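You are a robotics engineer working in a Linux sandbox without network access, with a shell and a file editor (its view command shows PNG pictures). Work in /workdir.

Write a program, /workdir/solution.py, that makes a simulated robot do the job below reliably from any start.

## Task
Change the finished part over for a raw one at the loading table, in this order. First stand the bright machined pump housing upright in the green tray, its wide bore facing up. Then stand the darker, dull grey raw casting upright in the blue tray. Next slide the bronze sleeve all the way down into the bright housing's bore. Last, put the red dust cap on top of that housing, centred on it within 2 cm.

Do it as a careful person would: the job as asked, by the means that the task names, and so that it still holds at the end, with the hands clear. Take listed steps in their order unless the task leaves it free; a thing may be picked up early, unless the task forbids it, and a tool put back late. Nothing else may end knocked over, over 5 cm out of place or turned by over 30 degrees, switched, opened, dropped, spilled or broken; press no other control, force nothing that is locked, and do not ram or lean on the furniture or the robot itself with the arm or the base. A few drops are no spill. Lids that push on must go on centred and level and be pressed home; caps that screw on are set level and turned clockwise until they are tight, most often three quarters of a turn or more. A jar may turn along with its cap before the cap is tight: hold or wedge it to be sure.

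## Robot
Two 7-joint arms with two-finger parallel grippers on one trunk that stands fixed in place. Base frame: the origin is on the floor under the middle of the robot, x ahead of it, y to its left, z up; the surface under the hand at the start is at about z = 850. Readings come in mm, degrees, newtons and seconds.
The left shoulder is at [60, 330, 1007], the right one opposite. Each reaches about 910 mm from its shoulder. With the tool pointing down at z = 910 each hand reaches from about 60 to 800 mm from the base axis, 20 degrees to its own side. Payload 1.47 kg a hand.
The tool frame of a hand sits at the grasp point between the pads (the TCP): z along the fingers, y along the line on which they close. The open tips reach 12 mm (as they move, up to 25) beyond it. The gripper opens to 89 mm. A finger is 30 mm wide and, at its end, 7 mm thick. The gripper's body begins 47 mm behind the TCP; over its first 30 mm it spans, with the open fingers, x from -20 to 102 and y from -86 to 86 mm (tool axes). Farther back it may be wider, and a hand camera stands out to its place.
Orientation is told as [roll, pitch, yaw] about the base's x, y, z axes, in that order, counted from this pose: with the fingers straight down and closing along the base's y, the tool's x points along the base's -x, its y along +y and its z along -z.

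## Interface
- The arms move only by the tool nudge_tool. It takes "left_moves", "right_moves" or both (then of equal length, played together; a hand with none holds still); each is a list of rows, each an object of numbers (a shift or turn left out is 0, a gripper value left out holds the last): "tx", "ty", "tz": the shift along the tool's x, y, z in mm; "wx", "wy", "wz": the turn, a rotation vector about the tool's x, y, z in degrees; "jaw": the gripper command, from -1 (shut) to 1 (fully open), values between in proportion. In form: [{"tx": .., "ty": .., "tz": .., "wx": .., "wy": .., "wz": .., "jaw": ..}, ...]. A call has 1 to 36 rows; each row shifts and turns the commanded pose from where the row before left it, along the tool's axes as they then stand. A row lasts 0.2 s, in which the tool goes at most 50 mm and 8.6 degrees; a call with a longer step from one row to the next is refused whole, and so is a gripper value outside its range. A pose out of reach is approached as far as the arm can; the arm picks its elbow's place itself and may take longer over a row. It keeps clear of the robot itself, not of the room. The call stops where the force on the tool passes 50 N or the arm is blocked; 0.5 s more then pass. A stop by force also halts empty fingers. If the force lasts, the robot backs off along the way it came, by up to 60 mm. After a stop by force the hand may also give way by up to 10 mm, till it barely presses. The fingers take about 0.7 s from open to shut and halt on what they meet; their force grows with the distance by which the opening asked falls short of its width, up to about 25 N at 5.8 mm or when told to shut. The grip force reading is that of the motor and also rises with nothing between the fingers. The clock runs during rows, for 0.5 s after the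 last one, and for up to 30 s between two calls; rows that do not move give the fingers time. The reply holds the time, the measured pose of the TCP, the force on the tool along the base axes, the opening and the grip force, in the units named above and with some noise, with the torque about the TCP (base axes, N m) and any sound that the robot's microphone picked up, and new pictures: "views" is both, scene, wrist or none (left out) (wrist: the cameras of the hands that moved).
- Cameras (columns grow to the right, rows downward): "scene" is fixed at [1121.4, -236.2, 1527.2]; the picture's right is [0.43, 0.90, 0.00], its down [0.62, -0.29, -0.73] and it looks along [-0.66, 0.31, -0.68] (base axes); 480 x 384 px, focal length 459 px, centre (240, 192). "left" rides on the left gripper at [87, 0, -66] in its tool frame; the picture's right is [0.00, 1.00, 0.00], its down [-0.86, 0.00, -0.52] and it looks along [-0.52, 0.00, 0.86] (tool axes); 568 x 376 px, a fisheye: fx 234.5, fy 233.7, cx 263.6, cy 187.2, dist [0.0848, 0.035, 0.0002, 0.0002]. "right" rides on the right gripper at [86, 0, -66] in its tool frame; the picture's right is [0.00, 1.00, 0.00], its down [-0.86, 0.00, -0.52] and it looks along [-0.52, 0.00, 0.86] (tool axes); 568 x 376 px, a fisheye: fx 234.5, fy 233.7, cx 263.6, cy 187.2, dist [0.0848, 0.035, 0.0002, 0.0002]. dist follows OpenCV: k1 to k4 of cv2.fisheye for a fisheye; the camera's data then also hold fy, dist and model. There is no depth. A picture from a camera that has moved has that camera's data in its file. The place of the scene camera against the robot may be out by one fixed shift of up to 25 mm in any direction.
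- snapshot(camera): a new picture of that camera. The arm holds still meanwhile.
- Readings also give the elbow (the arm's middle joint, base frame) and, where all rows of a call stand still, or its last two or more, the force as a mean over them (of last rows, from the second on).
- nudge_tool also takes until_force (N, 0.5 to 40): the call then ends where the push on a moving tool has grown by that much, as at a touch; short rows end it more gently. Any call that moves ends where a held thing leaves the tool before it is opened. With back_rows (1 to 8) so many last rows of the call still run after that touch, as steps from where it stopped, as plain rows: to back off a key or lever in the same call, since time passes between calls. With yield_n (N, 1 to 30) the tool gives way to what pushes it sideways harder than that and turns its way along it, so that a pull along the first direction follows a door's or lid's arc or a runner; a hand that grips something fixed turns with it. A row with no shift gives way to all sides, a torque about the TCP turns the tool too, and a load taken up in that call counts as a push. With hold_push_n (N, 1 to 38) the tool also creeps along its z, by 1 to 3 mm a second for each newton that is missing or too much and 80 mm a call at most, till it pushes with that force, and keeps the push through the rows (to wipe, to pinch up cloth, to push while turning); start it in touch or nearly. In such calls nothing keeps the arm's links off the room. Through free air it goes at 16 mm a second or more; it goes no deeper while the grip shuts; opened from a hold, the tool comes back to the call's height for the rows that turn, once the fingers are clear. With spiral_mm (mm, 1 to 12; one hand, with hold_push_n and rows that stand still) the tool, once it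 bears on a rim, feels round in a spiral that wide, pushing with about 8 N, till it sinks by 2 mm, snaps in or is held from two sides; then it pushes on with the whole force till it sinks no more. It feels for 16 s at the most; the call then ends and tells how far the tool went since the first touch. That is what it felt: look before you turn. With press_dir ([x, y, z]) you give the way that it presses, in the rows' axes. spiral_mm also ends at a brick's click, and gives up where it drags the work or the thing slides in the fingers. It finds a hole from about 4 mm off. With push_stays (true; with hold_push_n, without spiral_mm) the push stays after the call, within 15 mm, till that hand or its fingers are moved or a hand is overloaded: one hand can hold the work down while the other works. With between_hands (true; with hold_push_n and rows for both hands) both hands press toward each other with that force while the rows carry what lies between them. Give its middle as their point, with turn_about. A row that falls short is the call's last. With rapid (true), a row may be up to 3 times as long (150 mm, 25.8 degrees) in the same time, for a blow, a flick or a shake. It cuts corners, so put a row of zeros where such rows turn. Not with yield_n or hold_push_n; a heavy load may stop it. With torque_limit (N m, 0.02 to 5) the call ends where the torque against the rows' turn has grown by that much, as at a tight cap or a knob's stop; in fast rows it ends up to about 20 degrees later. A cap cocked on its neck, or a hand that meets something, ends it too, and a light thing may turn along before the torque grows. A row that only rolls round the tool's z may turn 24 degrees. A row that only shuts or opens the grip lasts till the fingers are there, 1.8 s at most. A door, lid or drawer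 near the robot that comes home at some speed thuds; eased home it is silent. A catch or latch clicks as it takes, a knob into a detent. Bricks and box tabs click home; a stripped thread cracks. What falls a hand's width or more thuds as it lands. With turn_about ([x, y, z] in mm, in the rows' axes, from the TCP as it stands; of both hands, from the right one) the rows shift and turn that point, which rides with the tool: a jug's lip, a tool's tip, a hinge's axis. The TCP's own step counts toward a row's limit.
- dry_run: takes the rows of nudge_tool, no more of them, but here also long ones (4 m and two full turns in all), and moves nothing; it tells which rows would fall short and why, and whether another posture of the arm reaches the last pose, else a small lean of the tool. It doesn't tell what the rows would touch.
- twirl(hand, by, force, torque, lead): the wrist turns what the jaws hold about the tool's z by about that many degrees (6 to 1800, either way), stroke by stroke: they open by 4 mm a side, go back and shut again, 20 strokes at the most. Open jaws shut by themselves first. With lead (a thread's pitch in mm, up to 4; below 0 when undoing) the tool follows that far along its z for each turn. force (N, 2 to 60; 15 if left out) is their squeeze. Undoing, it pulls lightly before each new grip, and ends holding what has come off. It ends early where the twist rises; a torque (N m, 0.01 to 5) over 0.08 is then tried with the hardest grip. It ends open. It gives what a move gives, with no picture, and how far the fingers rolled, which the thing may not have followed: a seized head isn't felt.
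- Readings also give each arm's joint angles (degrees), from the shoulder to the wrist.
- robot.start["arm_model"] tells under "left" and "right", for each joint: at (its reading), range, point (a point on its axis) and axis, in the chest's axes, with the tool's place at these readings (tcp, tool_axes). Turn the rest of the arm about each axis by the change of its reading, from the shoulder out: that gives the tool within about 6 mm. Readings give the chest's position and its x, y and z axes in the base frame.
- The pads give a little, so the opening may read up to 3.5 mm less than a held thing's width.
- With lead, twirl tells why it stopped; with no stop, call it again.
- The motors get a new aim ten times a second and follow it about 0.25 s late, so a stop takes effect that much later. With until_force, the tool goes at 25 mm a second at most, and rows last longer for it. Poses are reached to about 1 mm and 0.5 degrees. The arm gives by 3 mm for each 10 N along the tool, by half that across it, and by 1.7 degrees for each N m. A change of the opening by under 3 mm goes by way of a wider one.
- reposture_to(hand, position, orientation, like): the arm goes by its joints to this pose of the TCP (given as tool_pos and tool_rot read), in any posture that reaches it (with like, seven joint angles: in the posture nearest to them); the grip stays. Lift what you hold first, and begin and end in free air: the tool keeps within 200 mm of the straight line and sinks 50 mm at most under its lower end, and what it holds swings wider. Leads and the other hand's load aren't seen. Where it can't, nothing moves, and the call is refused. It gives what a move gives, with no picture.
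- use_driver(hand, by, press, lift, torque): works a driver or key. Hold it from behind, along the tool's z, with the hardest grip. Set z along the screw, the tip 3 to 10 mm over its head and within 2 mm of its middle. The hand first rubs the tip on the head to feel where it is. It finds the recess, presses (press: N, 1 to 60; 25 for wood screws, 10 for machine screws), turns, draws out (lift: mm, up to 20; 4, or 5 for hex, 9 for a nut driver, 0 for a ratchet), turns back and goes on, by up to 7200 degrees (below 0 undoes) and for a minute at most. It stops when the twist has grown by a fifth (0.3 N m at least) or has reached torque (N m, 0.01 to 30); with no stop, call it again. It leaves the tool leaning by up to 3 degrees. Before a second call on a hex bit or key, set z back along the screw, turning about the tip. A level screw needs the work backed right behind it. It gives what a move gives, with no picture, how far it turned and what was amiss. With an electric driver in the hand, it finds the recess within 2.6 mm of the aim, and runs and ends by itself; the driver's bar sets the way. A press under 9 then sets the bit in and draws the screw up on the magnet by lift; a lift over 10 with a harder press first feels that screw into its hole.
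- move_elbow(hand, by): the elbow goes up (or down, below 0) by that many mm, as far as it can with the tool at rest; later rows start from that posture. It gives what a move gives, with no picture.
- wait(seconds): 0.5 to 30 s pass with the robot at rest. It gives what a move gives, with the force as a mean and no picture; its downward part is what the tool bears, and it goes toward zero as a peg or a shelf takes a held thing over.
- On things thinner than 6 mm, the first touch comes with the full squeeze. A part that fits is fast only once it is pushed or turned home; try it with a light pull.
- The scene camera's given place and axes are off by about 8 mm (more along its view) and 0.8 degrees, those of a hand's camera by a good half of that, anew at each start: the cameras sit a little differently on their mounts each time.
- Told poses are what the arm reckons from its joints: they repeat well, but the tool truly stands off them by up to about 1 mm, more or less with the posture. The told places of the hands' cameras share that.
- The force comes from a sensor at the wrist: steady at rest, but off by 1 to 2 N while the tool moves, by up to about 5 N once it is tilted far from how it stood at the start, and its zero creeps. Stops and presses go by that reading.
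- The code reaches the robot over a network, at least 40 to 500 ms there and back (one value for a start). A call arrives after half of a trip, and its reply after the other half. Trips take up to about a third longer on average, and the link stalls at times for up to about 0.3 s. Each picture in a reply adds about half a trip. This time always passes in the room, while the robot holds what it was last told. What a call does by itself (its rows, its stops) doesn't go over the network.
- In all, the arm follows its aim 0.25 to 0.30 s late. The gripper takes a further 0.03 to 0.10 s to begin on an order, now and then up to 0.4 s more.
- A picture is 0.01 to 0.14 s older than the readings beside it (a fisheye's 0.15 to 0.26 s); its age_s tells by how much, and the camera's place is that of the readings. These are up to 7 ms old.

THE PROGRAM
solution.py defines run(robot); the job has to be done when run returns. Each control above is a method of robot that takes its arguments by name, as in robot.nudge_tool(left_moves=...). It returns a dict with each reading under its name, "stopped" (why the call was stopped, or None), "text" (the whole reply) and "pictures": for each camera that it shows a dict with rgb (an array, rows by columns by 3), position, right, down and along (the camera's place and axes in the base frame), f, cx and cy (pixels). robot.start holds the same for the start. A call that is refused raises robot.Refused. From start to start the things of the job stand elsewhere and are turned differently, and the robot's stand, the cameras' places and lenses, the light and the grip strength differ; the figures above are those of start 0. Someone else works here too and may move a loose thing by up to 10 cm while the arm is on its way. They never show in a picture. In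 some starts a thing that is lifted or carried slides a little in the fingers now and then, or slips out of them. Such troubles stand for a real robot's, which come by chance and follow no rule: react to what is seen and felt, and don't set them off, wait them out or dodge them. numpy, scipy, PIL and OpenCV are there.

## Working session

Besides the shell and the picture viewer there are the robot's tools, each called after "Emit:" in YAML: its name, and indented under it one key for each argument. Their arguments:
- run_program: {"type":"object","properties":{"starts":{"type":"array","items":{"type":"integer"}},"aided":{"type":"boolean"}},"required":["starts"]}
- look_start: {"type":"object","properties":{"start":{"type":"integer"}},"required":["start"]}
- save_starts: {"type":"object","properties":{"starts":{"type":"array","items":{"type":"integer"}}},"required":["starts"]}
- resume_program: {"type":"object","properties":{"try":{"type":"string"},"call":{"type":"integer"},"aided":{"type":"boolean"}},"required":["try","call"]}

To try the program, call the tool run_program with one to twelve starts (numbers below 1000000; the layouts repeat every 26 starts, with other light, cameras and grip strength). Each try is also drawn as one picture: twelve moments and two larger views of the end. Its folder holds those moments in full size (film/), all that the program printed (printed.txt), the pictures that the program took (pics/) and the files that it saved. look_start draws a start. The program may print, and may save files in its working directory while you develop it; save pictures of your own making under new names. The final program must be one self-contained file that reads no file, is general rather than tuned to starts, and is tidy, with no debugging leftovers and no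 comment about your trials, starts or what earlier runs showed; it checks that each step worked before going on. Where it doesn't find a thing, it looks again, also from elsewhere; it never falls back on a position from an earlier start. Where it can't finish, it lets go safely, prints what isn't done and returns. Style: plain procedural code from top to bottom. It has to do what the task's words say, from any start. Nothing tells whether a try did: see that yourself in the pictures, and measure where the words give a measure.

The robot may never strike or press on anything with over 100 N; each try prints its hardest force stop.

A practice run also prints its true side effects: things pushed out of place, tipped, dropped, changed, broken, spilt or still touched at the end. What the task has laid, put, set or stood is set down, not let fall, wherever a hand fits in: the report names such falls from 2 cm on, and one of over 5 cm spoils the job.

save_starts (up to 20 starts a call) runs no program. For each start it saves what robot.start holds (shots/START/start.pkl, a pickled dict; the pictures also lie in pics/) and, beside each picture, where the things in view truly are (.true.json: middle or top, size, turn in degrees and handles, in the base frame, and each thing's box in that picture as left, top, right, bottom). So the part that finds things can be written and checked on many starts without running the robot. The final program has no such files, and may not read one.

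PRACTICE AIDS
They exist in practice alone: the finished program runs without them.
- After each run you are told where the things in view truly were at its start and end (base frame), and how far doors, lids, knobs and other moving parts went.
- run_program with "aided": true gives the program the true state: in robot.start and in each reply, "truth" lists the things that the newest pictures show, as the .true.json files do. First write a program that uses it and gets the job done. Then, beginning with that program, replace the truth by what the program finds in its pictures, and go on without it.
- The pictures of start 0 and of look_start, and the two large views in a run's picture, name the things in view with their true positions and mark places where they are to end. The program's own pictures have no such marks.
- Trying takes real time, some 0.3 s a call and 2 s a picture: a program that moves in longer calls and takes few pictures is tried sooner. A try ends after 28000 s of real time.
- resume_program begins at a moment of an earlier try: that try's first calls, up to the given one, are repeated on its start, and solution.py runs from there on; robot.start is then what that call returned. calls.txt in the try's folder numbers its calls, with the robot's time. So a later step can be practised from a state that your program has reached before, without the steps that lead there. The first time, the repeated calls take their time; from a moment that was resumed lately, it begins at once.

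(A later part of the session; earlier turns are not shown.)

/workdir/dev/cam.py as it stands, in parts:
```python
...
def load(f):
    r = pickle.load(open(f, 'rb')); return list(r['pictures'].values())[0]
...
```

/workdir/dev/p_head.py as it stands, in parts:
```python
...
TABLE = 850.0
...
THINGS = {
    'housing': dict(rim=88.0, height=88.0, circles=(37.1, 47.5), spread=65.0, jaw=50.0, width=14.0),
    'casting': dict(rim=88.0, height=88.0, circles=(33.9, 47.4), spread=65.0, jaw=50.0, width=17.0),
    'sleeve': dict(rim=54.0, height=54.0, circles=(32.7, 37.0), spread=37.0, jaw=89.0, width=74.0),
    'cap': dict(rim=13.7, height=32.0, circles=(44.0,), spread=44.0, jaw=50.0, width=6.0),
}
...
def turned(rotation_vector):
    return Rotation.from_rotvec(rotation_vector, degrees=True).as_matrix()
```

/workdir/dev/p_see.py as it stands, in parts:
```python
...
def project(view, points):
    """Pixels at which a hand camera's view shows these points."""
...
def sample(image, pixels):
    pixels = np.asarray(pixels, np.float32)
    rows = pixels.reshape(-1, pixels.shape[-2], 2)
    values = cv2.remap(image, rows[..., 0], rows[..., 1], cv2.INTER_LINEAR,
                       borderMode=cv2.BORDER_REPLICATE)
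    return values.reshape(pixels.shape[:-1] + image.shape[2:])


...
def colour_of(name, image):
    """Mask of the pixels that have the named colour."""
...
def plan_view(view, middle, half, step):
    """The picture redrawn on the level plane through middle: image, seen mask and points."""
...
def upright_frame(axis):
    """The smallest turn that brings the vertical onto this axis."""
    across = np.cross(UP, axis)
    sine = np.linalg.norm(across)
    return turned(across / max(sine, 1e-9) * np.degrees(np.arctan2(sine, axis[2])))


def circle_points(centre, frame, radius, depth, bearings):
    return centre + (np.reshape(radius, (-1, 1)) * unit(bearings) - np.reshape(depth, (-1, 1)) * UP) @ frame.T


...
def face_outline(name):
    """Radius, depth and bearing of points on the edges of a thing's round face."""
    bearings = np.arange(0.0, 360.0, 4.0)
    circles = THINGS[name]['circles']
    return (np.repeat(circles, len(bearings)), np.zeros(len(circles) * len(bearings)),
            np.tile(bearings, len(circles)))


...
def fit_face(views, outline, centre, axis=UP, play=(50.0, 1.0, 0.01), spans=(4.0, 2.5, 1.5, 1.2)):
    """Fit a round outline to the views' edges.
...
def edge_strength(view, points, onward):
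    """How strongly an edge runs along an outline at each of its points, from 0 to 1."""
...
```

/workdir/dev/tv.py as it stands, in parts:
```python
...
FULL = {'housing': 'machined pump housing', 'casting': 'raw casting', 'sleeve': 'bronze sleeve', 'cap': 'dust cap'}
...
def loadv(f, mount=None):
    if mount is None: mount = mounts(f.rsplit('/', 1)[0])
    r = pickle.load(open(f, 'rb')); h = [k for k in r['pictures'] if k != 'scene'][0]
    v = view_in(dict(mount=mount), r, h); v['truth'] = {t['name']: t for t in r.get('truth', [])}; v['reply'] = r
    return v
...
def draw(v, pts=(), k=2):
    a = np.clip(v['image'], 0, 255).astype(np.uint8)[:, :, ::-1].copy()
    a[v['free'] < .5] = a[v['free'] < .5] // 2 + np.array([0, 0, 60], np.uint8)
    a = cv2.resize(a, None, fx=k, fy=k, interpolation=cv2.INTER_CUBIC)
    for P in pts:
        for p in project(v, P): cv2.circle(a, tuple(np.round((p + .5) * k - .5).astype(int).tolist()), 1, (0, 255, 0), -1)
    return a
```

Emit:
run_program:
  starts: [0,1,2,3,5,6,7,9,10,12]
  aided: true

```text
start 0: the program ran to its end; ended at 408 s after 139 calls; force stops 0; side effects: housing tipped; dust cap tipped; picture: runs/022_start0/film.png
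truly, at the start (base frame, mm): machined pump housing middle [544.0, -71.0, 898.0], turned -90.0 degrees; green parts tray top [630.0, 225.0, 854.0], turned -90.0 degrees; raw casting middle [557.0, 294.0, 898.0], turned -90.0 degrees; blue parts tray top [587.0, -110.0, 854.0], turned -90.0 degrees; bronze sleeve middle [381.0, -125.0, 877.0], turned 87.0 degrees; No 1 housing's bore top [547.0, -70.0, 888.0], turned -96.0 degrees; dust cap middle [376.0, 195.0, 866.0], turned -178.0 degrees; sponge middle [430.0, 400.0, 866.0]; parts tray middle [587.0, -110.0, 867.0], turned -90.0 degrees; parts tray middle [630.0, 225.0, 867.0], turned -90.0 degrees; left table drawer middle [482.0, 190.0, 726.0], slid to 0.0 (shut 0.0, open 320.0)
truly, at the end (base frame, mm): machined pump housing middle [545.0, -20.0, 908.0], turned -20.0 degrees; green parts tray top [630.0, 224.0, 854.0], turned -90.0 degrees; raw casting middle [494.0, -151.0, 911.0], turned -9.0 degrees; blue parts tray top [586.0, -107.0, 854.0], turned -90.0 degrees; bronze sleeve middle [362.0, 329.0, 877.0], turned -39.0 degrees; No 1 housing's bore top [546.0, -10.0, 908.0], turned -21.0 degrees; dust cap middle [366.0, 146.0, 866.0], turned -164.0 degrees; parts tray middle [586.0, -107.0, 867.0], turned -90.0 degrees; chip brush middle [450.0, 550.0, 859.0], turned -90.0 degrees; hex key middle [650.0, -385.0, 852.0], turned -78.0 degrees; sponge middle [430.0, 400.0, 866.0]
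truly, parts that move: left table drawer slides from 0 (shut) to 320 (open) mm: 0 at the start, 0 to 0 on the way, 0 at the end; right table drawer slides from 0 (shut) to 320 (open) mm: 0 at the start, 0 to 0 on the way, 0 at the end
housing d 14 k 12 [(86, [816.0, 1000.0], 97)]
sleeve d 12 k 23 [(180, [850.0, 904.0], 136)]
casting d 30 k 22 [(25, [834.0, 989.0], 15)]

start 1: the program ran to its end; ended at 243 s after 105 calls; force stops 0; side effects: casting tipped; dust cap tipped; casting was dropped, not set down; raw casting was let fall 5 cm into its place; picture: runs/022_start1/film.png
truly, at the start (base frame, mm): machined pump housing middle [542.0, -186.0, 898.0], turned -90.0 degrees; green parts tray top [629.0, 110.0, 854.0], turned -90.0 degrees; raw casting middle [556.0, 179.0, 898.0], turned -90.0 degrees; blue parts tray top [585.0, -225.0, 854.0], turned -90.0 degrees; bronze sleeve middle [345.0, -179.0, 877.0], turned 98.0 degrees; dust cap middle [386.0, 206.0, 866.0], turned 82.0 degrees; parts tray middle [585.0, -225.0, 867.0], turned -90.0 degrees; parts tray middle [629.0, 110.0, 867.0], turned -90.0 degrees; sponge middle [380.0, 400.0, 866.0]; left table drawer middle [432.0, 190.0, 726.0], slid to 0.0 (shut 0.0, open 320.0)
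truly, at the end (base frame, mm): machined pump housing middle [587.0, 12.0, 907.0], turned 179.0 degrees; green parts tray top [629.0, 110.0, 854.0], turned -90.0 degrees; raw casting middle [574.0, 185.0, 909.0], turned -82.0 degrees; blue parts tray top [585.0, -225.0, 854.0], turned -90.0 degrees; bronze sleeve middle [440.0, 190.0, 877.0], turned 83.0 degrees; No 1 housing's bore top [588.0, 5.0, 899.0], turned 173.0 degrees; dust cap middle [398.0, 268.0, 866.0], turned 156.0 degrees; parts tray middle [629.0, 110.0, 867.0], turned -90.0 degrees; left table drawer middle [432.0, 190.0, 726.0], slid to 0.0 (shut 0.0, open 320.0); sponge middle [380.0, 400.0, 866.0]; tool holder middle [330.0, -905.0, 937.0], turned -90.0 degrees; parts tray middle [585.0, -225.0, 867.0], turned -90.0 degrees; right table drawer middle [432.0, -460.0, 726.0], slid to 0.0 (shut 0.0, open 320.0); tool holder rack middle [435.0, -905.0, 881.0], turned 0.0 degrees; hex key middle [649.0, -500.0, 852.0], turned -78.0 degrees
truly, parts that move: left table drawer slides from 0 (shut) to 320 (open) mm: 0 at the start, 0 to 0 on the way, 0 at the end; right table drawer slides from 0 (shut) to 320 (open) mm: 0 at the start, 0 to 0 on the way, 0 at the end
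housing d 23 k 17 [(32, [835.0, 978.0], 31)]
sleeve d 13 k 23 [(0, [850.0, 904.0], 29)]
casting d 9 k 4 [(87, [817.0, 1000.0], 91)]

start 2: the program ran to its end; ended at 333 s after 135 calls; force stops 0; side effects: dust cap was dropped, not set down; raw casting was let fall 4 cm into its place; dust cap was let fall 11 cm into its place; picture: runs/022_start2/film.png
truly, at the start (base frame, mm): machined pump housing middle [494.0, -236.0, 898.0], turned -90.0 degrees; green parts tray top [580.0, 60.0, 854.0], turned -90.0 degrees; raw casting middle [507.0, 129.0, 898.0], turned -90.0 degrees; blue parts tray top [537.0, -275.0, 854.0], turned -90.0 degrees; bronze sleeve middle [324.0, -320.0, 877.0], turned 18.0 degrees; dust cap middle [340.0, -38.0, 866.0], turned 18.0 degrees; parts tray middle [537.0, -275.0, 867.0], turned -90.0 degrees; parts tray middle [580.0, 60.0, 867.0], turned -90.0 degrees; right table drawer middle [432.0, -460.0, 726.0], slid to 0.0 (shut 0.0, open 320.0); hex key middle [600.0, -550.0, 852.0], turned -78.0 degrees
truly, at the end (base frame, mm): machined pump housing middle [557.0, -33.0, 906.0], turned -153.0 degrees; raw casting middle [486.0, 97.0, 909.0], turned -89.0 degrees; blue parts tray top [537.0, -275.0, 854.0], turned -90.0 degrees; bronze sleeve middle [372.0, 227.0, 887.0], turned 70.0 degrees; No 1 housing's bore top [561.0, -38.0, 898.0], turned -158.0 degrees; dust cap middle [388.0, 123.0, 866.0], turned 5.0 degrees; parts tray middle [579.0, 60.0, 867.0], turned -90.0 degrees; left table drawer middle [432.0, 190.0, 726.0], slid to 0.0 (shut 0.0, open 320.0); sponge middle [380.0, 400.0, 866.0]; tool holder middle [330.0, -905.0, 937.0], turned -90.0 degrees; hex key middle [600.0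, -550.0, 852.0], turned -78.0 degrees; parts tray middle [537.0, -275.0, 867.0], turned -90.0 degrees; right table drawer middle [432.0, -460.0, 726.0], slid to 0.0 (shut 0.0, open 320.0); tool holder rack middle [435.0, -905.0, 881.0], turned 0.0 degrees; pin gauge block middle [615.0, -740.0, 865.0], turned -90.0 degrees
truly, parts that move: right table drawer slides from 0 (shut) to 320 (open) mm: 0 at the start, 0 to 0 on the way, 0 at the end; left table drawer slides from 0 (shut) to 320 (open) mm: 0 at the start, 0 to 0 on the way, 0 at the end
housing d 23 k 17 [(27, [837.0, 976.0], 36)]
sleeve d 19 k 24 [(90, [841.0, 933.0], 99)]
cap d 1 k 24 [(0, [850.0, 882.0], 59)]
casting d 26 k 3 [(11, [854.0, 964.0], 21)]

start 3: the program ran to its end; ended at 334 s after 127 calls; force stops 0; side effects: none; picture: runs/022_start3/film.png
truly, at the start (base frame, mm): machined pump housing middle [562.0, -186.0, 898.0], turned -90.0 degrees; green parts tray top [649.0, 110.0, 854.0], turned -90.0 degrees; raw casting middle [576.0, 179.0, 898.0], turned -90.0 degrees; blue parts tray top [605.0, -225.0, 854.0], turned -90.0 degrees; bronze sleeve middle [424.0, -141.0, 877.0], turned -90.0 degrees; dust cap middle [437.0, 143.0, 866.0], turned 165.0 degrees; parts tray middle [649.0, 110.0, 867.0], turned -90.0 degrees; parts tray middle [605.0, -225.0, 867.0], turned -90.0 degrees; sponge middle [480.0, 400.0, 866.0]
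truly, at the end (base frame, mm): machined pump housing middle [579.0, -4.0, 919.0], turned -103.0 degrees; green parts tray top [649.0, 110.0, 854.0], turned -90.0 degrees; raw casting middle [563.0, 155.0, 907.0], turned -81.0 degrees; blue parts tray top [605.0, -225.0, 854.0], turned -90.0 degrees; bronze sleeve middle [455.0, 89.0, 877.0], turned -118.0 degrees; No 1 housing's bore top [582.0, -8.0, 910.0], turned -110.0 degrees; parts tray middle [649.0, 110.0, 867.0], turned -90.0 degrees; left table drawer middle [532.0, 190.0, 726.0], slid to 0.0 (shut 0.0, open 320.0); sponge middle [480.0, 400.0, 866.0]; parts tray middle [605.0, -225.0, 867.0], turned -90.0 degrees
truly, parts that move: right table drawer slides from 0 (shut) to 320 (open) mm: 0 at the start, 0 to 0 on the way, 0 at the end; left table drawer slides from 0 (shut) to 320 (open) mm: 0 at the start, 0 to 0 on the way, 0 at the end
housing d 48 k 21 [(24, [848.0, 990.0], 17)]
sleeve d 27 k 14 [(0, [850.0, 904.0], 36)]
casting d 13 k 3 [(15, [842.0, 972.0], 40)]

start 5: the program ran to its end; ended at 297 s after 126 calls; force stops 0; side effects: dust cap was dropped, not set down; dust cap was let fall 9 cm into its place; picture: runs/022_start5/film.png
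truly, at the start (base frame, mm): machined pump housing middle [544.0, 0.0, 898.0], turned -90.0 degrees; green parts tray top [630.0, 296.0, 854.0], turned -90.0 degrees; raw casting middle [557.0, 365.0, 898.0], turned -90.0 degrees; blue parts tray top [587.0, -39.0, 854.0], turned -90.0 degrees; bronze sleeve middle [391.0, 62.0, 877.0], turned -6.0 degrees; dust cap middle [383.0, 286.0, 866.0], turned -159.0 degrees; parts tray middle [587.0, -39.0, 867.0], turned -90.0 degrees; sponge middle [430.0, 450.0, 866.0]
truly, at the end (base frame, mm): machined pump housing middle [648.0, 217.0, 898.0], turned -120.0 degrees; green parts tray top [630.0, 296.0, 854.0], turned -90.0 degrees; raw casting middle [511.0, 60.0, 911.0], turned -144.0 degrees; blue parts tray top [587.0, -39.0, 854.0], turned -90.0 degrees; bronze sleeve middle [453.0, 339.0, 894.0], turned -10.0 degrees; No 1 housing's bore top [651.0, 217.0, 888.0], turned -126.0 degrees; dust cap middle [373.0, 304.0, 866.0], turned 173.0 degrees; parts tray middle [587.0, -39.0, 867.0], turned -90.0 degrees; left table drawer middle [482.0, 240.0, 726.0], slid to 0.0 (shut 0.0, open 320.0); parts tray middle [630.0, 296.0, 867.0], turned -90.0 degrees; tool holder middle [380.0, -855.0, 937.0], turned -90.0 degrees; sponge middle [430.0, 450.0, 866.0]; tool holder rack middle [485.0, -855.0, 881.0], turned 0.0 degrees; pin gauge middle [665.0, -568.0, 893.0], turned -90.0 degrees; pin gauge middle [665.0, -536.0, 893.0], turned -90.0 degrees; pin gauge middle [665.0, -504.0, 893.0], turned -90.0 degrees
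truly, parts that move: left table drawer slides from 0 (shut) to 320 (open) mm: 0 at the start, 0 to 0 on the way, 0 at the end
housing d 23 k 17 [(0, [854.0, 942.0], 46)]
sleeve d 20 k 22 [(37, [847.0, 940.0], 24)]
cap d 17 k 20 [(0, [850.0, 882.0], 106)]
casting d 21 k 15 [(24, [835.0, 986.0], 42)]

start 6: the program ran to its end; ended at 372 s after 145 calls; force stops 0; side effects: casting tipped; casting was dropped, not set down; dust cap was dropped, not set down; housing was dropped, not set down; machined pump housing was let fall 5 cm into its place; raw casting was let fall 8 cm into its place; picture: runs/022_start6/film.png
truly, at the start (base frame, mm): machined pump housing middle [578.0, -186.0, 898.0], turned -90.0 degrees; green parts tray top [665.0, 110.0, 854.0], turned -90.0 degrees; raw casting middle [592.0, 179.0, 898.0], turned -90.0 degrees; blue parts tray top [621.0, -225.0, 854.0], turned -90.0 degrees; bronze sleeve middle [374.0, -149.0, 877.0], turned -99.0 degrees; dust cap middle [456.0, 52.0, 866.0], turned 104.0 degrees; parts tray middle [621.0, -225.0, 867.0], turned -90.0 degrees
truly, at the end (base frame, mm): machined pump housing middle [606.0, -163.0, 898.0], turned -104.0 degrees; green parts tray top [666.0, 108.0, 854.0], turned -90.0 degrees; raw casting middle [747.0, 161.0, 909.0], turned 12.0 degrees; blue parts tray top [621.0, -225.0, 854.0], turned -90.0 degrees; bronze sleeve middle [473.0, 195.0, 877.0], turned -98.0 degrees; No 1 housing's bore top [609.0, -162.0, 888.0], turned -110.0 degrees; dust cap middle [489.0, 294.0, 866.0], turned 72.0 degrees; parts tray middle [666.0, 108.0, 867.0], turned -90.0 degrees; parts tray middle [621.0, -225.0, 867.0], turned -90.0 degrees; chip brush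 middle [450.0, 550.0, 859.0], turned -90.0 degrees; sponge middle [430.0, 400.0, 866.0]
truly, parts that move: right table drawer slides from 0 (shut) to 320 (open) mm: 0 at the start, 0 to 0 on the way, 0 at the end; left table drawer slides from 0 (shut) to 320 (open) mm: 0 at the start, 0 to 0 on the way, 0 at the end
housing d 33 k 8 [(0, [854.0, 942.0], 55)]
sleeve d 37 k 22 [(0, [850.0, 904.0], 18)]
cap d 11 k 22 [(0, [850.0, 882.0], 55)]
casting d 15 k 12 [(90, [820.0, 999.0], 223)]

start 7: the program ran to its end; ended at 291 s after 112 calls; force stops 0; side effects: dust cap tipped; dust cap was dropped, not set down; dust cap was let fall 11 cm into its place; picture: runs/022_start7/film.png
truly, at the start (base frame, mm): machined pump housing middle [494.0, -128.0, 898.0], turned -90.0 degrees; green parts tray top [580.0, 168.0, 854.0], turned -90.0 degrees; raw casting middle [507.0, 237.0, 898.0], turned -90.0 degrees; bronze sleeve middle [332.0, -134.0, 877.0], turned -21.0 degrees; dust cap middle [335.0, 117.0, 866.0], turned 74.0 degrees; sponge middle [380.0, 350.0, 866.0]; parts tray middle [537.0, -167.0, 867.0], turned -90.0 degrees; parts tray middle [580.0, 168.0, 867.0], turned -90.0 degrees; left table drawer middle [432.0, 140.0, 726.0], slid to 0.0 (shut 0.0, open 320.0); chip brush middle [400.0, 500.0, 859.0], turned -90.0 degrees
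truly, at the end (base frame, mm): machined pump housing middle [563.0, -19.0, 929.0], turned -61.0 degrees; green parts tray top [581.0, 168.0, 854.0], turned -90.0 degrees; raw casting middle [514.0, 236.0, 898.0], turned -87.0 degrees; blue parts tray top [537.0, -167.0, 854.0], turned -90.0 degrees; bronze sleeve middle [372.0, 272.0, 877.0], turned -5.0 degrees; No 1 housing's bore top [565.0, -17.0, 919.0], turned -67.0 degrees; dust cap middle [362.0, 152.0, 866.0], turned -61.0 degrees; parts tray middle [581.0, 168.0, 867.0], turned -90.0 degrees; sponge middle [381.0, 356.0, 866.0]; chip brush middle [401.0, 506.0, 859.0], turned -90.0 degrees; left table drawer middle [432.0, 140.0, 726.0], slid to 0.0 (shut 0.0, open 320.0); pin gauge middle [615.0, -568.0, 893.0], turned -90.0 degrees; pin gauge middle [615.0, -600.0, 893.0], turned -90.0 degrees; pin gauge middle [615.0, -632.0, 893.0], turned -90.0 degrees; pin gauge middle [615.0, -664.0, 893.0], turned -90.0 degrees; hex key middle [600.0, -442.0, 852.0], turned -78.0 degrees
truly, parts that move: left table drawer slides from 0 (shut) to 320 (open) mm: 0 at the start, 0 to 0 on the way, 0 at the end
housing d 17 k 13 [(0, [885.0, 973.0], 24)]
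sleeve d 2 k 24 [(0, [850.0, 904.0], 73)]
cap d 15 k 15 [(157, [834.0, 898.0], 126)]

start 9: the program ran to its end; ended at 336 s after 133 calls; force stops 0; side effects: casting tipped; dust cap was dropped, not set down; machined pump housing was let fall 5 cm into its place; dust cap was let fall 11 cm into its place; picture: runs/022_start9/film.png
truly, at the start (base frame, mm): machined pump housing middle [544.0, -158.0, 898.0], turned -90.0 degrees; green parts tray top [630.0, 138.0, 854.0], turned -90.0 degrees; raw casting middle [557.0, 207.0, 898.0], turned -90.0 degrees; blue parts tray top [587.0, -197.0, 854.0], turned -90.0 degrees; bronze sleeve middle [376.0, -176.0, 877.0], turned 43.0 degrees; dust cap middle [397.0, 117.0, 866.0], turned -53.0 degrees; parts tray middle [587.0, -197.0, 867.0], turned -90.0 degrees; sponge middle [430.0, 400.0, 866.0]; parts tray middle [630.0, 138.0, 867.0], turned -90.0 degrees
truly, at the end (base frame, mm): machined pump housing middle [554.0, -89.0, 898.0], turned -100.0 degrees; green parts tray top [630.0, 138.0, 854.0], turned -90.0 degrees; raw casting middle [372.0, -175.0, 904.0], turned -93.0 degrees; blue parts tray top [580.0, -174.0, 854.0], turned -90.0 degrees; bronze sleeve middle [108.0, 174.0, 83.0], turned 75.0 degrees; No 1 housing's bore top [557.0, -88.0, 888.0], turned -106.0 degrees; dust cap middle [436.0, 274.0, 866.0], turned -27.0 degrees; parts tray middle [580.0, -174.0, 867.0], turned -90.0 degrees; chip brush middle [450.0, 550.0, 859.0], turned -90.0 degrees; sponge middle [430.0, 400.0, 866.0]; right table drawer middle [482.0, -460.0, 726.0], slid to 0.0 (shut 0.0, open 320.0); hex key middle [650.0, -472.0, 852.0], turned -78.0 degrees
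truly, parts that move: right table drawer slides from 0 (shut) to 320 (open) mm: 0 at the start, 0 to 0 on the way, 0 at the end; left table drawer slides from 0 (shut) to 320 (open) mm: 0 at the start, 0 to 0 on the way, -0 at the end
housing d 46 k 6 [(0, [854.0, 942.0], 26)]
sleeve d 15 k 24 [(90, [34.0, 131.0], 406)]
cap d 5 k 22 [(0, [850.0, 882.0], 60)]
casting d 19 k 17 [(86, [812.0, 996.0], 60)]

start 10: the program ran to its end; ended at 313 s after 116 calls; force stops 0; side effects: dust cap tipped; dust cap was let fall 3 cm into its place; picture: runs/022_start10/film.png
truly, at the start (base frame, mm): machined pump housing middle [494.0, -65.0, 898.0], turned -90.0 degrees; green parts tray top [580.0, 231.0, 854.0], turned -90.0 degrees; raw casting middle [507.0, 300.0, 898.0], turned -90.0 degrees; blue parts tray top [537.0, -104.0, 854.0], turned -90.0 degrees; bronze sleeve middle [320.0, -63.0, 877.0], turned 105.0 degrees; No 1 housing's bore top [497.0, -64.0, 888.0], turned -96.0 degrees; dust cap middle [330.0, 162.0, 866.0], turned 169.0 degrees; sponge middle [380.0, 400.0, 866.0]; parts tray middle [580.0, 231.0, 867.0], turned -90.0 degrees; parts tray middle [537.0, -104.0, 867.0], turned -90.0 degrees; left table drawer middle [432.0, 190.0, 726.0], slid to 0.0 (shut 0.0, open 320.0); chip brush middle [400.0, 550.0, 859.0], turned -90.0 degrees
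truly, at the end (base frame, mm): machined pump housing middle [600.0, 142.0, 898.0], turned -119.0 degrees; green parts tray top [580.0, 231.0, 854.0], turned -90.0 degrees; raw casting middle [509.0, 302.0, 898.0], turned -93.0 degrees; blue parts tray top [537.0, -104.0, 854.0], turned -90.0 degrees; bronze sleeve middle [403.0, 278.0, 893.0], turned 101.0 degrees; No 1 housing's bore top [603.0, 141.0, 888.0], turned -125.0 degrees; dust cap middle [383.0, 340.0, 917.0], turned 173.0 degrees; parts tray middle [580.0, 231.0, 867.0], turned -90.0 degrees; sponge middle [380.0, 400.0, 866.0]; chip brush middle [400.0, 550.0, 859.0], turned -90.0 degrees; left table drawer middle [432.0, 190.0, 726.0], slid to 0.0 (shut 0.0, open 320.0); pin gauge middle [615.0, -569.0, 893.0], turned -90.0 degrees; pin gauge middle [615.0, -537.0, 893.0], turned -90.0 degrees; tool holder middle [330.0, -905.0, 937.0], turned -90.0 degrees; pin gauge middle [615.0, -601.0, 893.0], turned -90.0 degrees; pin gauge middle [615.0, -505.0, 893.0], turned -90.0 degrees
truly, parts that move: left table drawer slides from 0 (shut) to 320 (open) mm: 0 at the start, 0 to 0 on the way, 0 at the end; right table drawer slides from 0 (shut) to 320 (open) mm: 0 at the start, 0 to 0 on the way, 0 at the end
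housing d 23 k 17 [(0, [854.0, 942.0], 37)]
sleeve d 1 k 24 [(35, [846.0, 941.0], 44)]
cap d 8 k 23 [(41, [864.0, 969.0], 57)]

start 12: the program ran to its end; ended at 333 s after 130 calls; force stops 0; side effects: dust cap tipped; sleeve on the floor; dust cap on the floor; machined pump housing was let fall 2 cm into its place; picture: runs/022_start12/film.png
truly, at the start (base frame, mm): machined pump housing middle [544.0, -128.0, 898.0], turned -90.0 degrees; green parts tray top [630.0, 168.0, 854.0], turned -90.0 degrees; raw casting middle [557.0, 237.0, 898.0], turned -90.0 degrees; blue parts tray top [587.0, -167.0, 854.0], turned -90.0 degrees; bronze sleeve middle [366.0, 73.0, 877.0], turned -10.0 degrees; No 1 housing's bore top [547.0, -127.0, 888.0], turned -96.0 degrees; dust cap middle [394.0, 234.0, 866.0], turned -14.0 degrees; sponge middle [430.0, 400.0, 866.0]; parts tray middle [587.0, -167.0, 867.0], turned -90.0 degrees; parts tray middle [630.0, 168.0, 867.0], turned -90.0 degrees; left table drawer middle [482.0, 190.0, 726.0], slid to 0.0 (shut 0.0, open 320.0)
truly, at the end (base frame, mm): machined pump housing middle [585.0, 73.0, 906.0], turned -172.0 degrees; green parts tray top [630.0, 168.0, 854.0], turned -90.0 degrees; raw casting middle [436.0, 18.0, 903.0], turned -135.0 degrees; blue parts tray top [597.0, -178.0, 854.0], turned -90.0 degrees; No 1 housing's bore top [587.0, 66.0, 899.0], turned -177.0 degrees; parts tray middle [597.0, -178.0, 867.0], turned -90.0 degrees; chip brush middle [450.0, 550.0, 859.0], turned -90.0 degrees; sponge middle [430.0, 400.0, 866.0]; parts tray middle [630.0, 168.0, 867.0], turned -90.0 degrees
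truly, parts that move: left table drawer slides from 0 (shut) to 320 (open) mm: 0 at the start, 0 to 0 on the way, -0 at the end; right table drawer slides from 0 (shut) to 320 (open) mm: 0 at the start, 0 to 0 on the way, 0 at the end
housing d 12 k 16 [(28, [837.0, 975.0], 63)]
sleeve d 7 k 23 [(180, [0.0, 54.0], 117)]
casting d 21 k 16 [(31, [831.0, 974.0], 25)]
```

```bash
cd /workdir/dev && cat > fv.py <<'E'
exec(open('/workdir/dev/tv.py').read())
import os
def case(s, name, run='022'):
    d = '/workdir/runs/%s_start%d' % (run, s)
    f = d + '/cell_%s.pkl' % name
    if not os.path.exists(f): return None
    cell = pickle.load(open(f, 'rb'))
    L = open(d + '/trace.txt').read().split('\n')
    k = [i for i, l in enumerate(L) if l.startswith('   # dropped ' + name)][0]
    n0 = [int(l.split()[0]) for l in L[k:] if l[:1].isdigit()][0]
    views = [loadv(d + '/v%03d.pkl' % n) for n in range(n0, cell['n'] + 1) if os.path.exists(d + '/v%03d.pkl' % n)]
    t = [v['truth'][FULL[name]] for v in views if FULL[name] in v['truth']]
    return cell, views, t[-1] if t else None
E
cat > /tmp/a.py <<'E'
exec(open('/workdir/dev/fv.py').read())
rows=[]
for s,n in ((0,'housing'),(1,'housing'),(2,'sleeve'),(7,'cap')):
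    cell,views,t=case(s,n); print(len(views),t)
    ims=[draw(v,k=1) for v in views[:6]]
    ims=[cv2.resize(i[:330,40:500],None,fx=.62,fy=.62,interpolation=cv2.INTER_AREA) for i in ims]
    while len(ims)<6: ims.append(ims[0]*0)
    rows.append(np.hstack(ims))
cv2.imwrite('/tmp/a.png',np.vstack(rows))
E
python /tmp/a.py
```

```text
6 {'name': 'machined pump housing', 'centre': [545.0, -20.0, 908.0], 'size': [127.0, 127.0, 88.0], 'yaw': -20.0, 'tilt': 86, 'foot_top_z': [816.0, 1000.0]}
6 {'name': 'machined pump housing', 'centre': [587.0, 12.0, 907.0], 'size': [127.0, 127.0, 88.0], 'yaw': 179.0, 'tilt': 32, 'foot_top_z': [835.0, 978.0]}
6 {'name': 'bronze sleeve', 'centre': [372.0, 227.0, 887.0], 'size': [74.0, 74.0, 54.0], 'yaw': 70.0, 'tilt': 90, 'foot_top_z': [841.0, 933.0]}
6 {'name': 'dust cap', 'centre': [362.0, 152.0, 866.0], 'size': [88.0, 88.0, 32.0], 'yaw': -61.0, 'tilt': 157, 'foot_top_z': [834.0, 898.0]}
```

View /tmp/a.png

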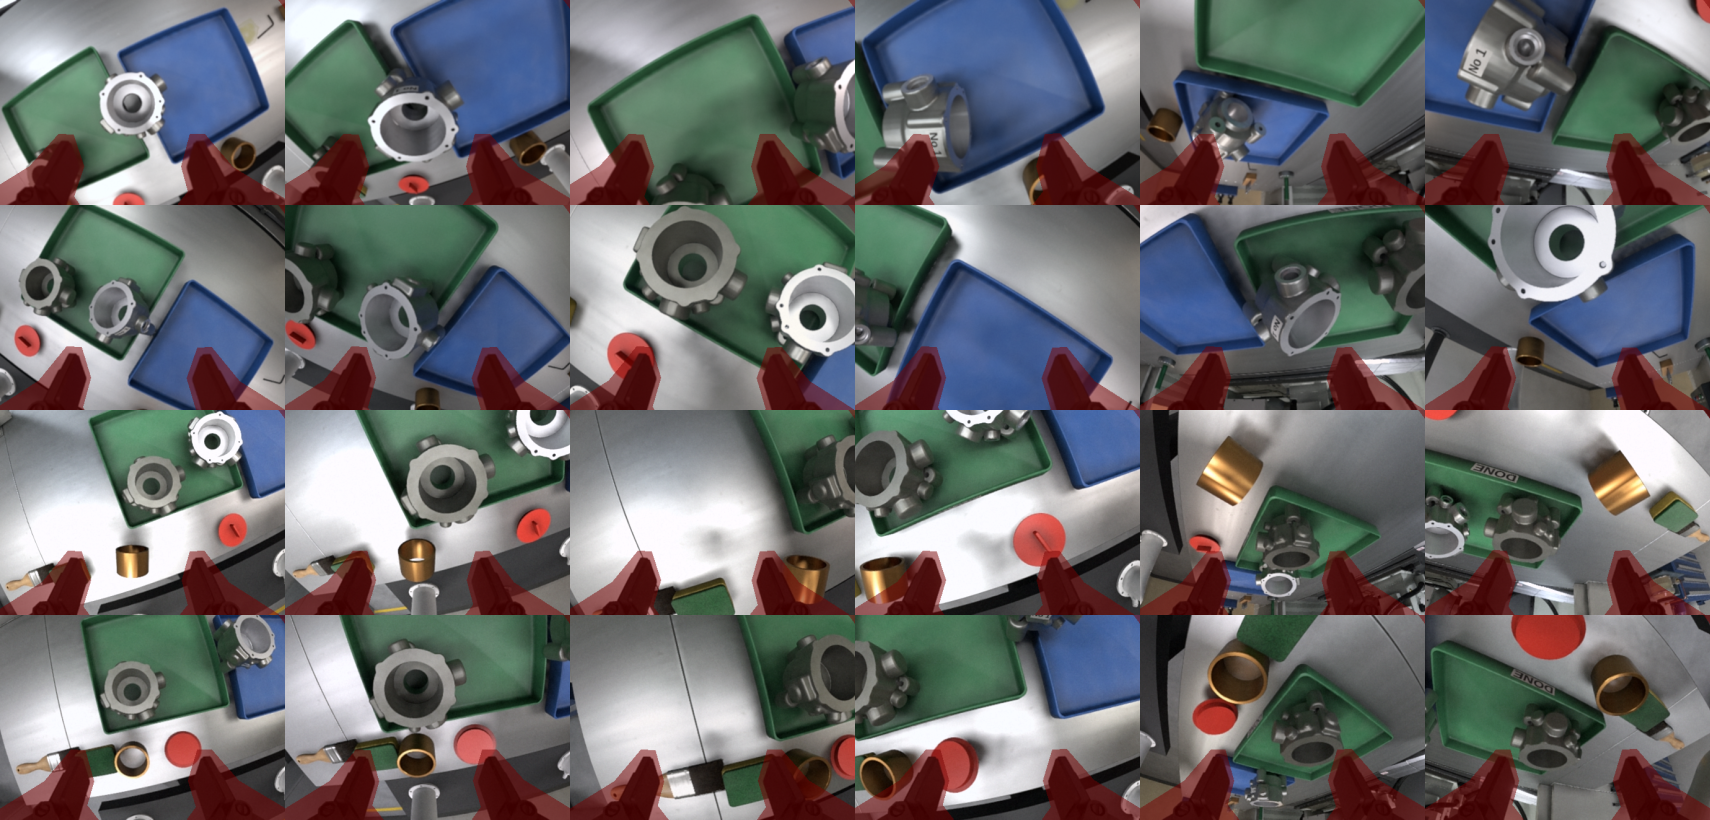

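```bash
cd /workdir/dev && cat > p_fall.py <<'E'


def circle_poses(origin, points):
    """The two (centre, axis) of a circle of radius 1 that is seen from origin through these points."""
    rays = (points - origin) / np.linalg.norm(points - origin, axis=1, keepdims=True)
    cone = np.linalg.svd((rays[:, :, None] * rays[:, None]).reshape(-1, 9)[:, [0, 1, 2, 4, 5, 8]],
                         full_matrices=False)[2][-1][[0, 1, 2, 1, 3, 4, 2, 4, 5]].reshape(3, 3)
    cone = (cone + np.diag(np.diag(cone))) * -np.sign(np.linalg.det(cone + np.diag(np.diag(cone))))
    (low, middle, high), vectors = np.linalg.eigh(cone)
    if middle <= 0 or np.abs(np.einsum('ij,jk,ik->i', rays, cone, rays) / np.linalg.norm(rays @ cone, axis=1)).mean() > 0.005:
        return []
    depth = vectors[:, 0] * np.sign(vectors[:, 0] @ rays[0]) * np.sqrt((middle - low) / (high - low))
    return [((side * low * vectors[:, 2] + high * depth) / np.sqrt(-low * high), -side * vectors[:, 2] - depth)
            for side in np.array([-1, 1]) * np.sqrt((high - middle) / (high - low))]


def tilted_faces(view, name, near):
    """Guesses at (centre, axis) of a thing's face at any tilt, one for each oval arc in the view."""
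    image, seen, points = plan_view(view, near, 260.0, 1.2)
    shade = np.clip(14 * np.sqrt(cv2.GaussianBlur(image, (0, 0), 1.0) + 4), 0, 255).astype(np.uint8)
    edges = cv2.Canny(shade, 12, 30, L2gradient=True) * seen
    guesses = []
    for contour in cv2.findContours(edges, cv2.RETR_LIST, cv2.CHAIN_APPROX_NONE)[0]:
        chain = points[contour[:, 0, 1], contour[:, 0, 0]]
        for length in (70, 110, 160):
            for first in range(0, len(chain) - length, 15):
                for centre, axis in circle_poses(view['position'], chain[first:first + length]):
                    guesses += [(view['position'] + radius * centre, axis) for radius in THINGS[name]['circles']]
    return [(centre, axis) for centre, axis in guesses if TABLE < centre[2] < TABLE + 170 and axis[2] > -0.35]


def facing(views, centre, axis):
    """The views toward which a face is turned."""
    return [view for view in views if (view['position'] - centre) @ axis > 0.3 * np.linalg.norm(view['position'] - centre)]


def tilted_face(views, name, near):
    """The face of a thing at any tilt that agrees best with the views, or None."""
    radius, depth, bearings = outline = face_outline(name)

    def support(centre, axis):
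        points, onward = (circle_points(centre, upright_frame(axis), radius, depth, bearings + ahead) for ahead in (0, 1))
        middle = circle_points(centre, upright_frame(axis), np.mean(radius) - 8 * (name == 'cap'), 0.0, bearings)
        return sum(max(edge_strength(view, points, onward).mean(), 0.0) ** 2
                   * colour_of(name, sample(view['image'], project(view, middle))).mean()
                   for view in facing(views, centre, axis))

    faces = []
    for view in views:
        guesses = sorted(tilted_faces(view, name, near), key=lambda guess: -support(*guess))
        for centre, axis in guesses[:6]:
            face = fit_face([view], outline, centre, axis, (50, 50, 20))
            seen_in = facing(views, face['centre'], face['axis'])
            if seen_in:
                face = fit_face(seen_in, outline, face['centre'], face['axis'], (50, 20, 10))
                faces.append(dict(face, support=support(face['centre'], face['axis']), n=len(seen_in)))
    return sorted(faces, key=lambda face: -face['support'])
E
cat > t_fall.py <<'E'
exec(open('/workdir/dev/fv.py').read()); exec(open('/workdir/dev/p_fall.py').read())
from multiprocessing import Pool
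cv2.setNumThreads(1)
def one(a):
    s, n = a
    c = case(s, n, sys.argv[1])
    if not c or c[2] is None: return None
    cell, views, t = c
    moved = {tuple(v['truth'][FULL[n]]['centre']) for v in views if FULL[n] in v['truth']}
    t0 = time.time(); fs = tilted_face(views, n, cell['near']); dt = time.time() - t0
    out = '%d %s tilt %d %s t%.0f' % (s, n, t['tilt'], 'MOVED' if np.ptp(np.array(list(moved)), axis=0).max() > 2 else '', dt)
    last = None
    k = 0
    for f in fs:
        if last is not None and np.linalg.norm(f['centre'] - last['centre']) < 4 and f['axis'] @ last['axis'] > .995: continue
        mid = f['centre'] - f['axis'] * (THINGS[n]['rim'] - THINGS[n]['height'] / 2 if t['tilt'] < 120 or n != 'cap' else 16)
        out += ' | err %.0f tilt %.0f sup %.2f sh %.2f n%d r%s' % (np.linalg.norm(mid - t['centre']), np.degrees(np.arccos(f['axis'][2])), f['support'], f['share'], f['n'], np.round(f['radii'], 1))
        last = f; k += 1
        if k == 2: break
    return out
with Pool(8) as p:
    for o in p.map(one, [(s, n) for n in THINGS for s in eval(sys.argv[2])]):
        if o: print(o)
E
nproc; python t_fall.py 022 "(0,1,2,3,5,6,7,9,10,12)"
```

```text
2
0 housing tilt 86 MOVED t40 | err 105 tilt 0 sup 2.04 sh 0.42 n6 r[36.7 47.3] | err 107 tilt 46 sup 0.17 sh 0.13 n3 r[37.  47.7]
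1 housing tilt 32  t34 | err 2 tilt 32 sup 2.98 sh 0.70 n5 r[36.8 47.3] | err 250 tilt 97 sup 0.01 sh 0.13 n3 r[37.1 47.5]
2 housing tilt 27  t34 | err 3 tilt 27 sup 2.85 sh 0.70 n4 r[37.1 47.4] | err 200 tilt 1 sup 0.31 sh 0.22 n6 r[37.1 47.6]
3 housing tilt 24  t27 | err 3 tilt 24 sup 3.45 sh 0.84 n5 r[36.8 47.2]
5 housing tilt 0  t28 | err 3 tilt 0 sup 4.04 sh 0.79 n6 r[36.9 47.3]
6 housing tilt 0  t42 | err 3 tilt 0 sup 4.41 sh 0.64 n6 r[36.9 47.7]
7 housing tilt 0 MOVED t37 | err 7 tilt 0 sup 2.28 sh 0.46 n6 r[36.9 47.3]
9 housing tilt 0  t34 | err 2 tilt 0 sup 4.28 sh 0.78 n6 r[36.8 47.5]
10 housing tilt 0  t27 | err 3 tilt 0 sup 4.24 sh 0.87 n6 r[36.8 47.3]
12 housing tilt 28 MOVED t32 | err 6 tilt 30 sup 1.90 sh 0.45 n5 r[36.8 47.2] | err 4 tilt 28 sup 1.71 sh 0.47 n5 r[36.8 47.1]
0 casting tilt 25  t33 | err 3 tilt 26 sup 1.72 sh 0.71 n4 r[33.9 47.4] | err 207 tilt 107 sup 0.19 sh 0.22 n3 r[33.8 47.5]
1 casting tilt 87  t46 | err 175 tilt 33 sup 1.31 sh 0.61 n5 r[35.7 47. ] | err 176 tilt 40 sup 1.03 sh 0.38 n5 r[34.5 46.7]
2 casting tilt 11  t41 | err 3 tilt 10 sup 2.50 sh 0.71 n5 r[33.8 47.2] | err 149 tilt 27 sup 1.29 sh 0.65 n6 r[36.1 47.1]
3 casting tilt 15  t31 | err 3 tilt 14 sup 2.65 sh 0.84 n5 r[33.8 47.2] | err 160 tilt 25 sup 1.34 sh 0.81 n6 r[36.5 47.1]
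5 casting tilt 24  t37 | err 3 tilt 23 sup 1.97 sh 0.70 n4 r[33.8 47.1] | err 209 tilt 2 sup 1.02 sh 0.36 n4 r[34.5 47.3]
6 casting tilt 90  t41 | err 352 tilt 2 sup 1.99 sh 0.43 n6 r[35.1 47. ] | err 351 tilt 5 sup 0.99 sh 0.29 n6 r[34.2 47.2]
9 casting tilt 86  t37 | err 205 tilt 1 sup 1.17 sh 0.55 n6 r[34.9 47.2] | err 187 tilt 0 sup 0.71 sh 0.30 n6 r[34.2 47.3]
12 casting tilt 31  t32 | err 4 tilt 31 sup 2.32 sh 0.58 n4 r[33.8 47.4] | err 12 tilt 32 sup 0.21 sh 0.14 n4 r[34.1 47.2]
0 sleeve tilt 180  t50 | err 0 tilt 0 sup 2.26 sh 0.80 n6 r[31.6 37.3] | err 7 tilt 2 sup 1.38 sh 0.28 n6 r[32.6 37. ]
1 sleeve tilt 0  t35 | err 0 tilt 0 sup 3.38 sh 0.79 n6 r[32.  36.8] | err 4 tilt 6 sup 2.73 sh 0.47 n6 r[32.5 37.2]
2 sleeve tilt 90  t41 | err 1 tilt 90 sup 0.65 sh 0.49 n3 r[32.3 36.7] | err 6 tilt 90 sup 0.48 sh 0.41 n2 r[32.6 37.1]
3 sleeve tilt 0  t39 | err 1 tilt 1 sup 2.73 sh 0.50 n6 r[32.2 36.8] | err 37 tilt 99 sup 0.58 sh 0.38 n2 r[32.6 37.1]
5 sleeve tilt 37  t44 | err 1 tilt 37 sup 2.92 sh 0.70 n5 r[32.1 37. ] | err 5 tilt 39 sup 1.27 sh 0.29 n5 r[33.3 36.2]
6 sleeve tilt 0  t36 | err 1 tilt 0 sup 3.29 sh 0.77 n6 r[32.2 36.8]
7 sleeve tilt 0  t45 | err 1 tilt 0 sup 3.78 sh 0.84 n6 r[32.1 36.8] | err 6 tilt 4 sup 2.06 sh 0.34 n6 r[32.7 37.1]
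9 sleeve tilt 90  t34 | err 881 tilt 64 sup 0.02 sh 0.16 n3 r[32.8 37. ] | err 881 tilt 86 sup 0.01 sh 0.23 n3 r[32.8 37. ]
10 sleeve tilt 35  t48 | err 1 tilt 36 sup 2.89 sh 0.69 n5 r[32. 37.] | err 4 tilt 38 sup 0.87 sh 0.31 n5 r[33.3 36.5]
12 sleeve tilt 180  t28 | err 826 tilt 91 sup 0.00 sh 0.11 n3 r[32.7 37. ] | err 904 tilt 19 sup 0.00 sh 0.08 n4 r[32.7 37. ]
2 cap tilt 0  t28 | err 1 tilt 0 sup 4.25 sh 0.77 n6 r[43.8] | err 145 tilt 37 sup 0.00 sh 0.10 n4 r[44.]
5 cap tilt 0  t29 | err 1 tilt 0 sup 2.46 sh 0.79 n6 r[43.9] | err 10 tilt 73 sup 0.83 sh 0.40 n3 r[44.1]
6 cap tilt 0  t24 | err 1 tilt 0 sup 4.57 sh 0.91 n6 r[43.8] | err 9 tilt 83 sup 0.73 sh 0.36 n3 r[44.1]
7 cap tilt 157  t29 | err 13 tilt 23 sup 2.83 sh 0.72 n6 r[43.8] | err 173 tilt 34 sup 0.00 sh 0.10 n4 r[44.1]
9 cap tilt 0  t21 | err 0 tilt 0 sup 4.49 sh 0.91 n6 r[43.7] | err 6 tilt 8 sup 2.12 sh 0.28 n6 r[44.2]
10 cap tilt 41  t23 | err 0 tilt 40 sup 2.83 sh 0.91 n3 r[44.] | err 10 tilt 64 sup 0.51 sh 0.31 n3 r[44.1]
```

```bash
cd /workdir/dev && cat > /tmp/a.py <<'E'
exec(open('/workdir/dev/fv.py').read())
rows=[]
for s,n in ((1,'casting'),(6,'casting'),(9,'casting')):
    cell,views,t=case(s,n); print(len(views),t, [np.round(v['position']) for v in views])
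    ims=[draw(v,k=1) for v in views[:6]]
    ims=[cv2.resize(i[:330,20:510],None,fx=.6,fy=.6,interpolation=cv2.INTER_AREA) for i in ims]
    while len(ims)<6: ims.append(ims[0]*0)
    rows.append(np.hstack(ims))
cv2.imwrite('/tmp/a.png',np.vstack(rows))
E
python /tmp/a.py
```

```text
6 {'name': 'raw casting', 'centre': [574.0, 185.0, 909.0], 'size': [127.0, 127.0, 88.0], 'yaw': -82.0, 'tilt': 87, 'foot_top_z': [817.0, 1000.0]} [array([ 505.,  128., 1199.]), array([ 592.,   87., 1104.]), array([ 572.,  284., 1083.]), array([ 432.,  -27., 1085.]), array([ 442.,  291., 1057.]), array([ 342.,   75., 1057.])]
6 {'name': 'raw casting', 'centre': [747.0, 161.0, 909.0], 'size': [127.0, 127.0, 88.0], 'yaw': 12.0, 'tilt': 90, 'foot_top_z': [820.0, 999.0]} [array([ 694.,  -47., 1203.]), array([ 746.,  -23., 1122.]), array([ 620.,  107., 1087.]), array([ 761., -204., 1088.]), array([ 514.,   13., 1053.]), array([ 624.,   62., 1053.])]
6 {'name': 'raw casting', 'centre': [372.0, -175.0, 904.0], 'size': [127.0, 127.0, 88.0], 'yaw': -93.0, 'tilt': 86, 'foot_top_z': [812.0, 996.0]} [array([ 437., -195., 1201.]), array([ 529., -160., 1108.]), array([ 376.,  -37., 1087.]), array([ 494., -354., 1088.]), array([ 275., -119., 1057.]), array([ 356., -350., 1058.])]
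```

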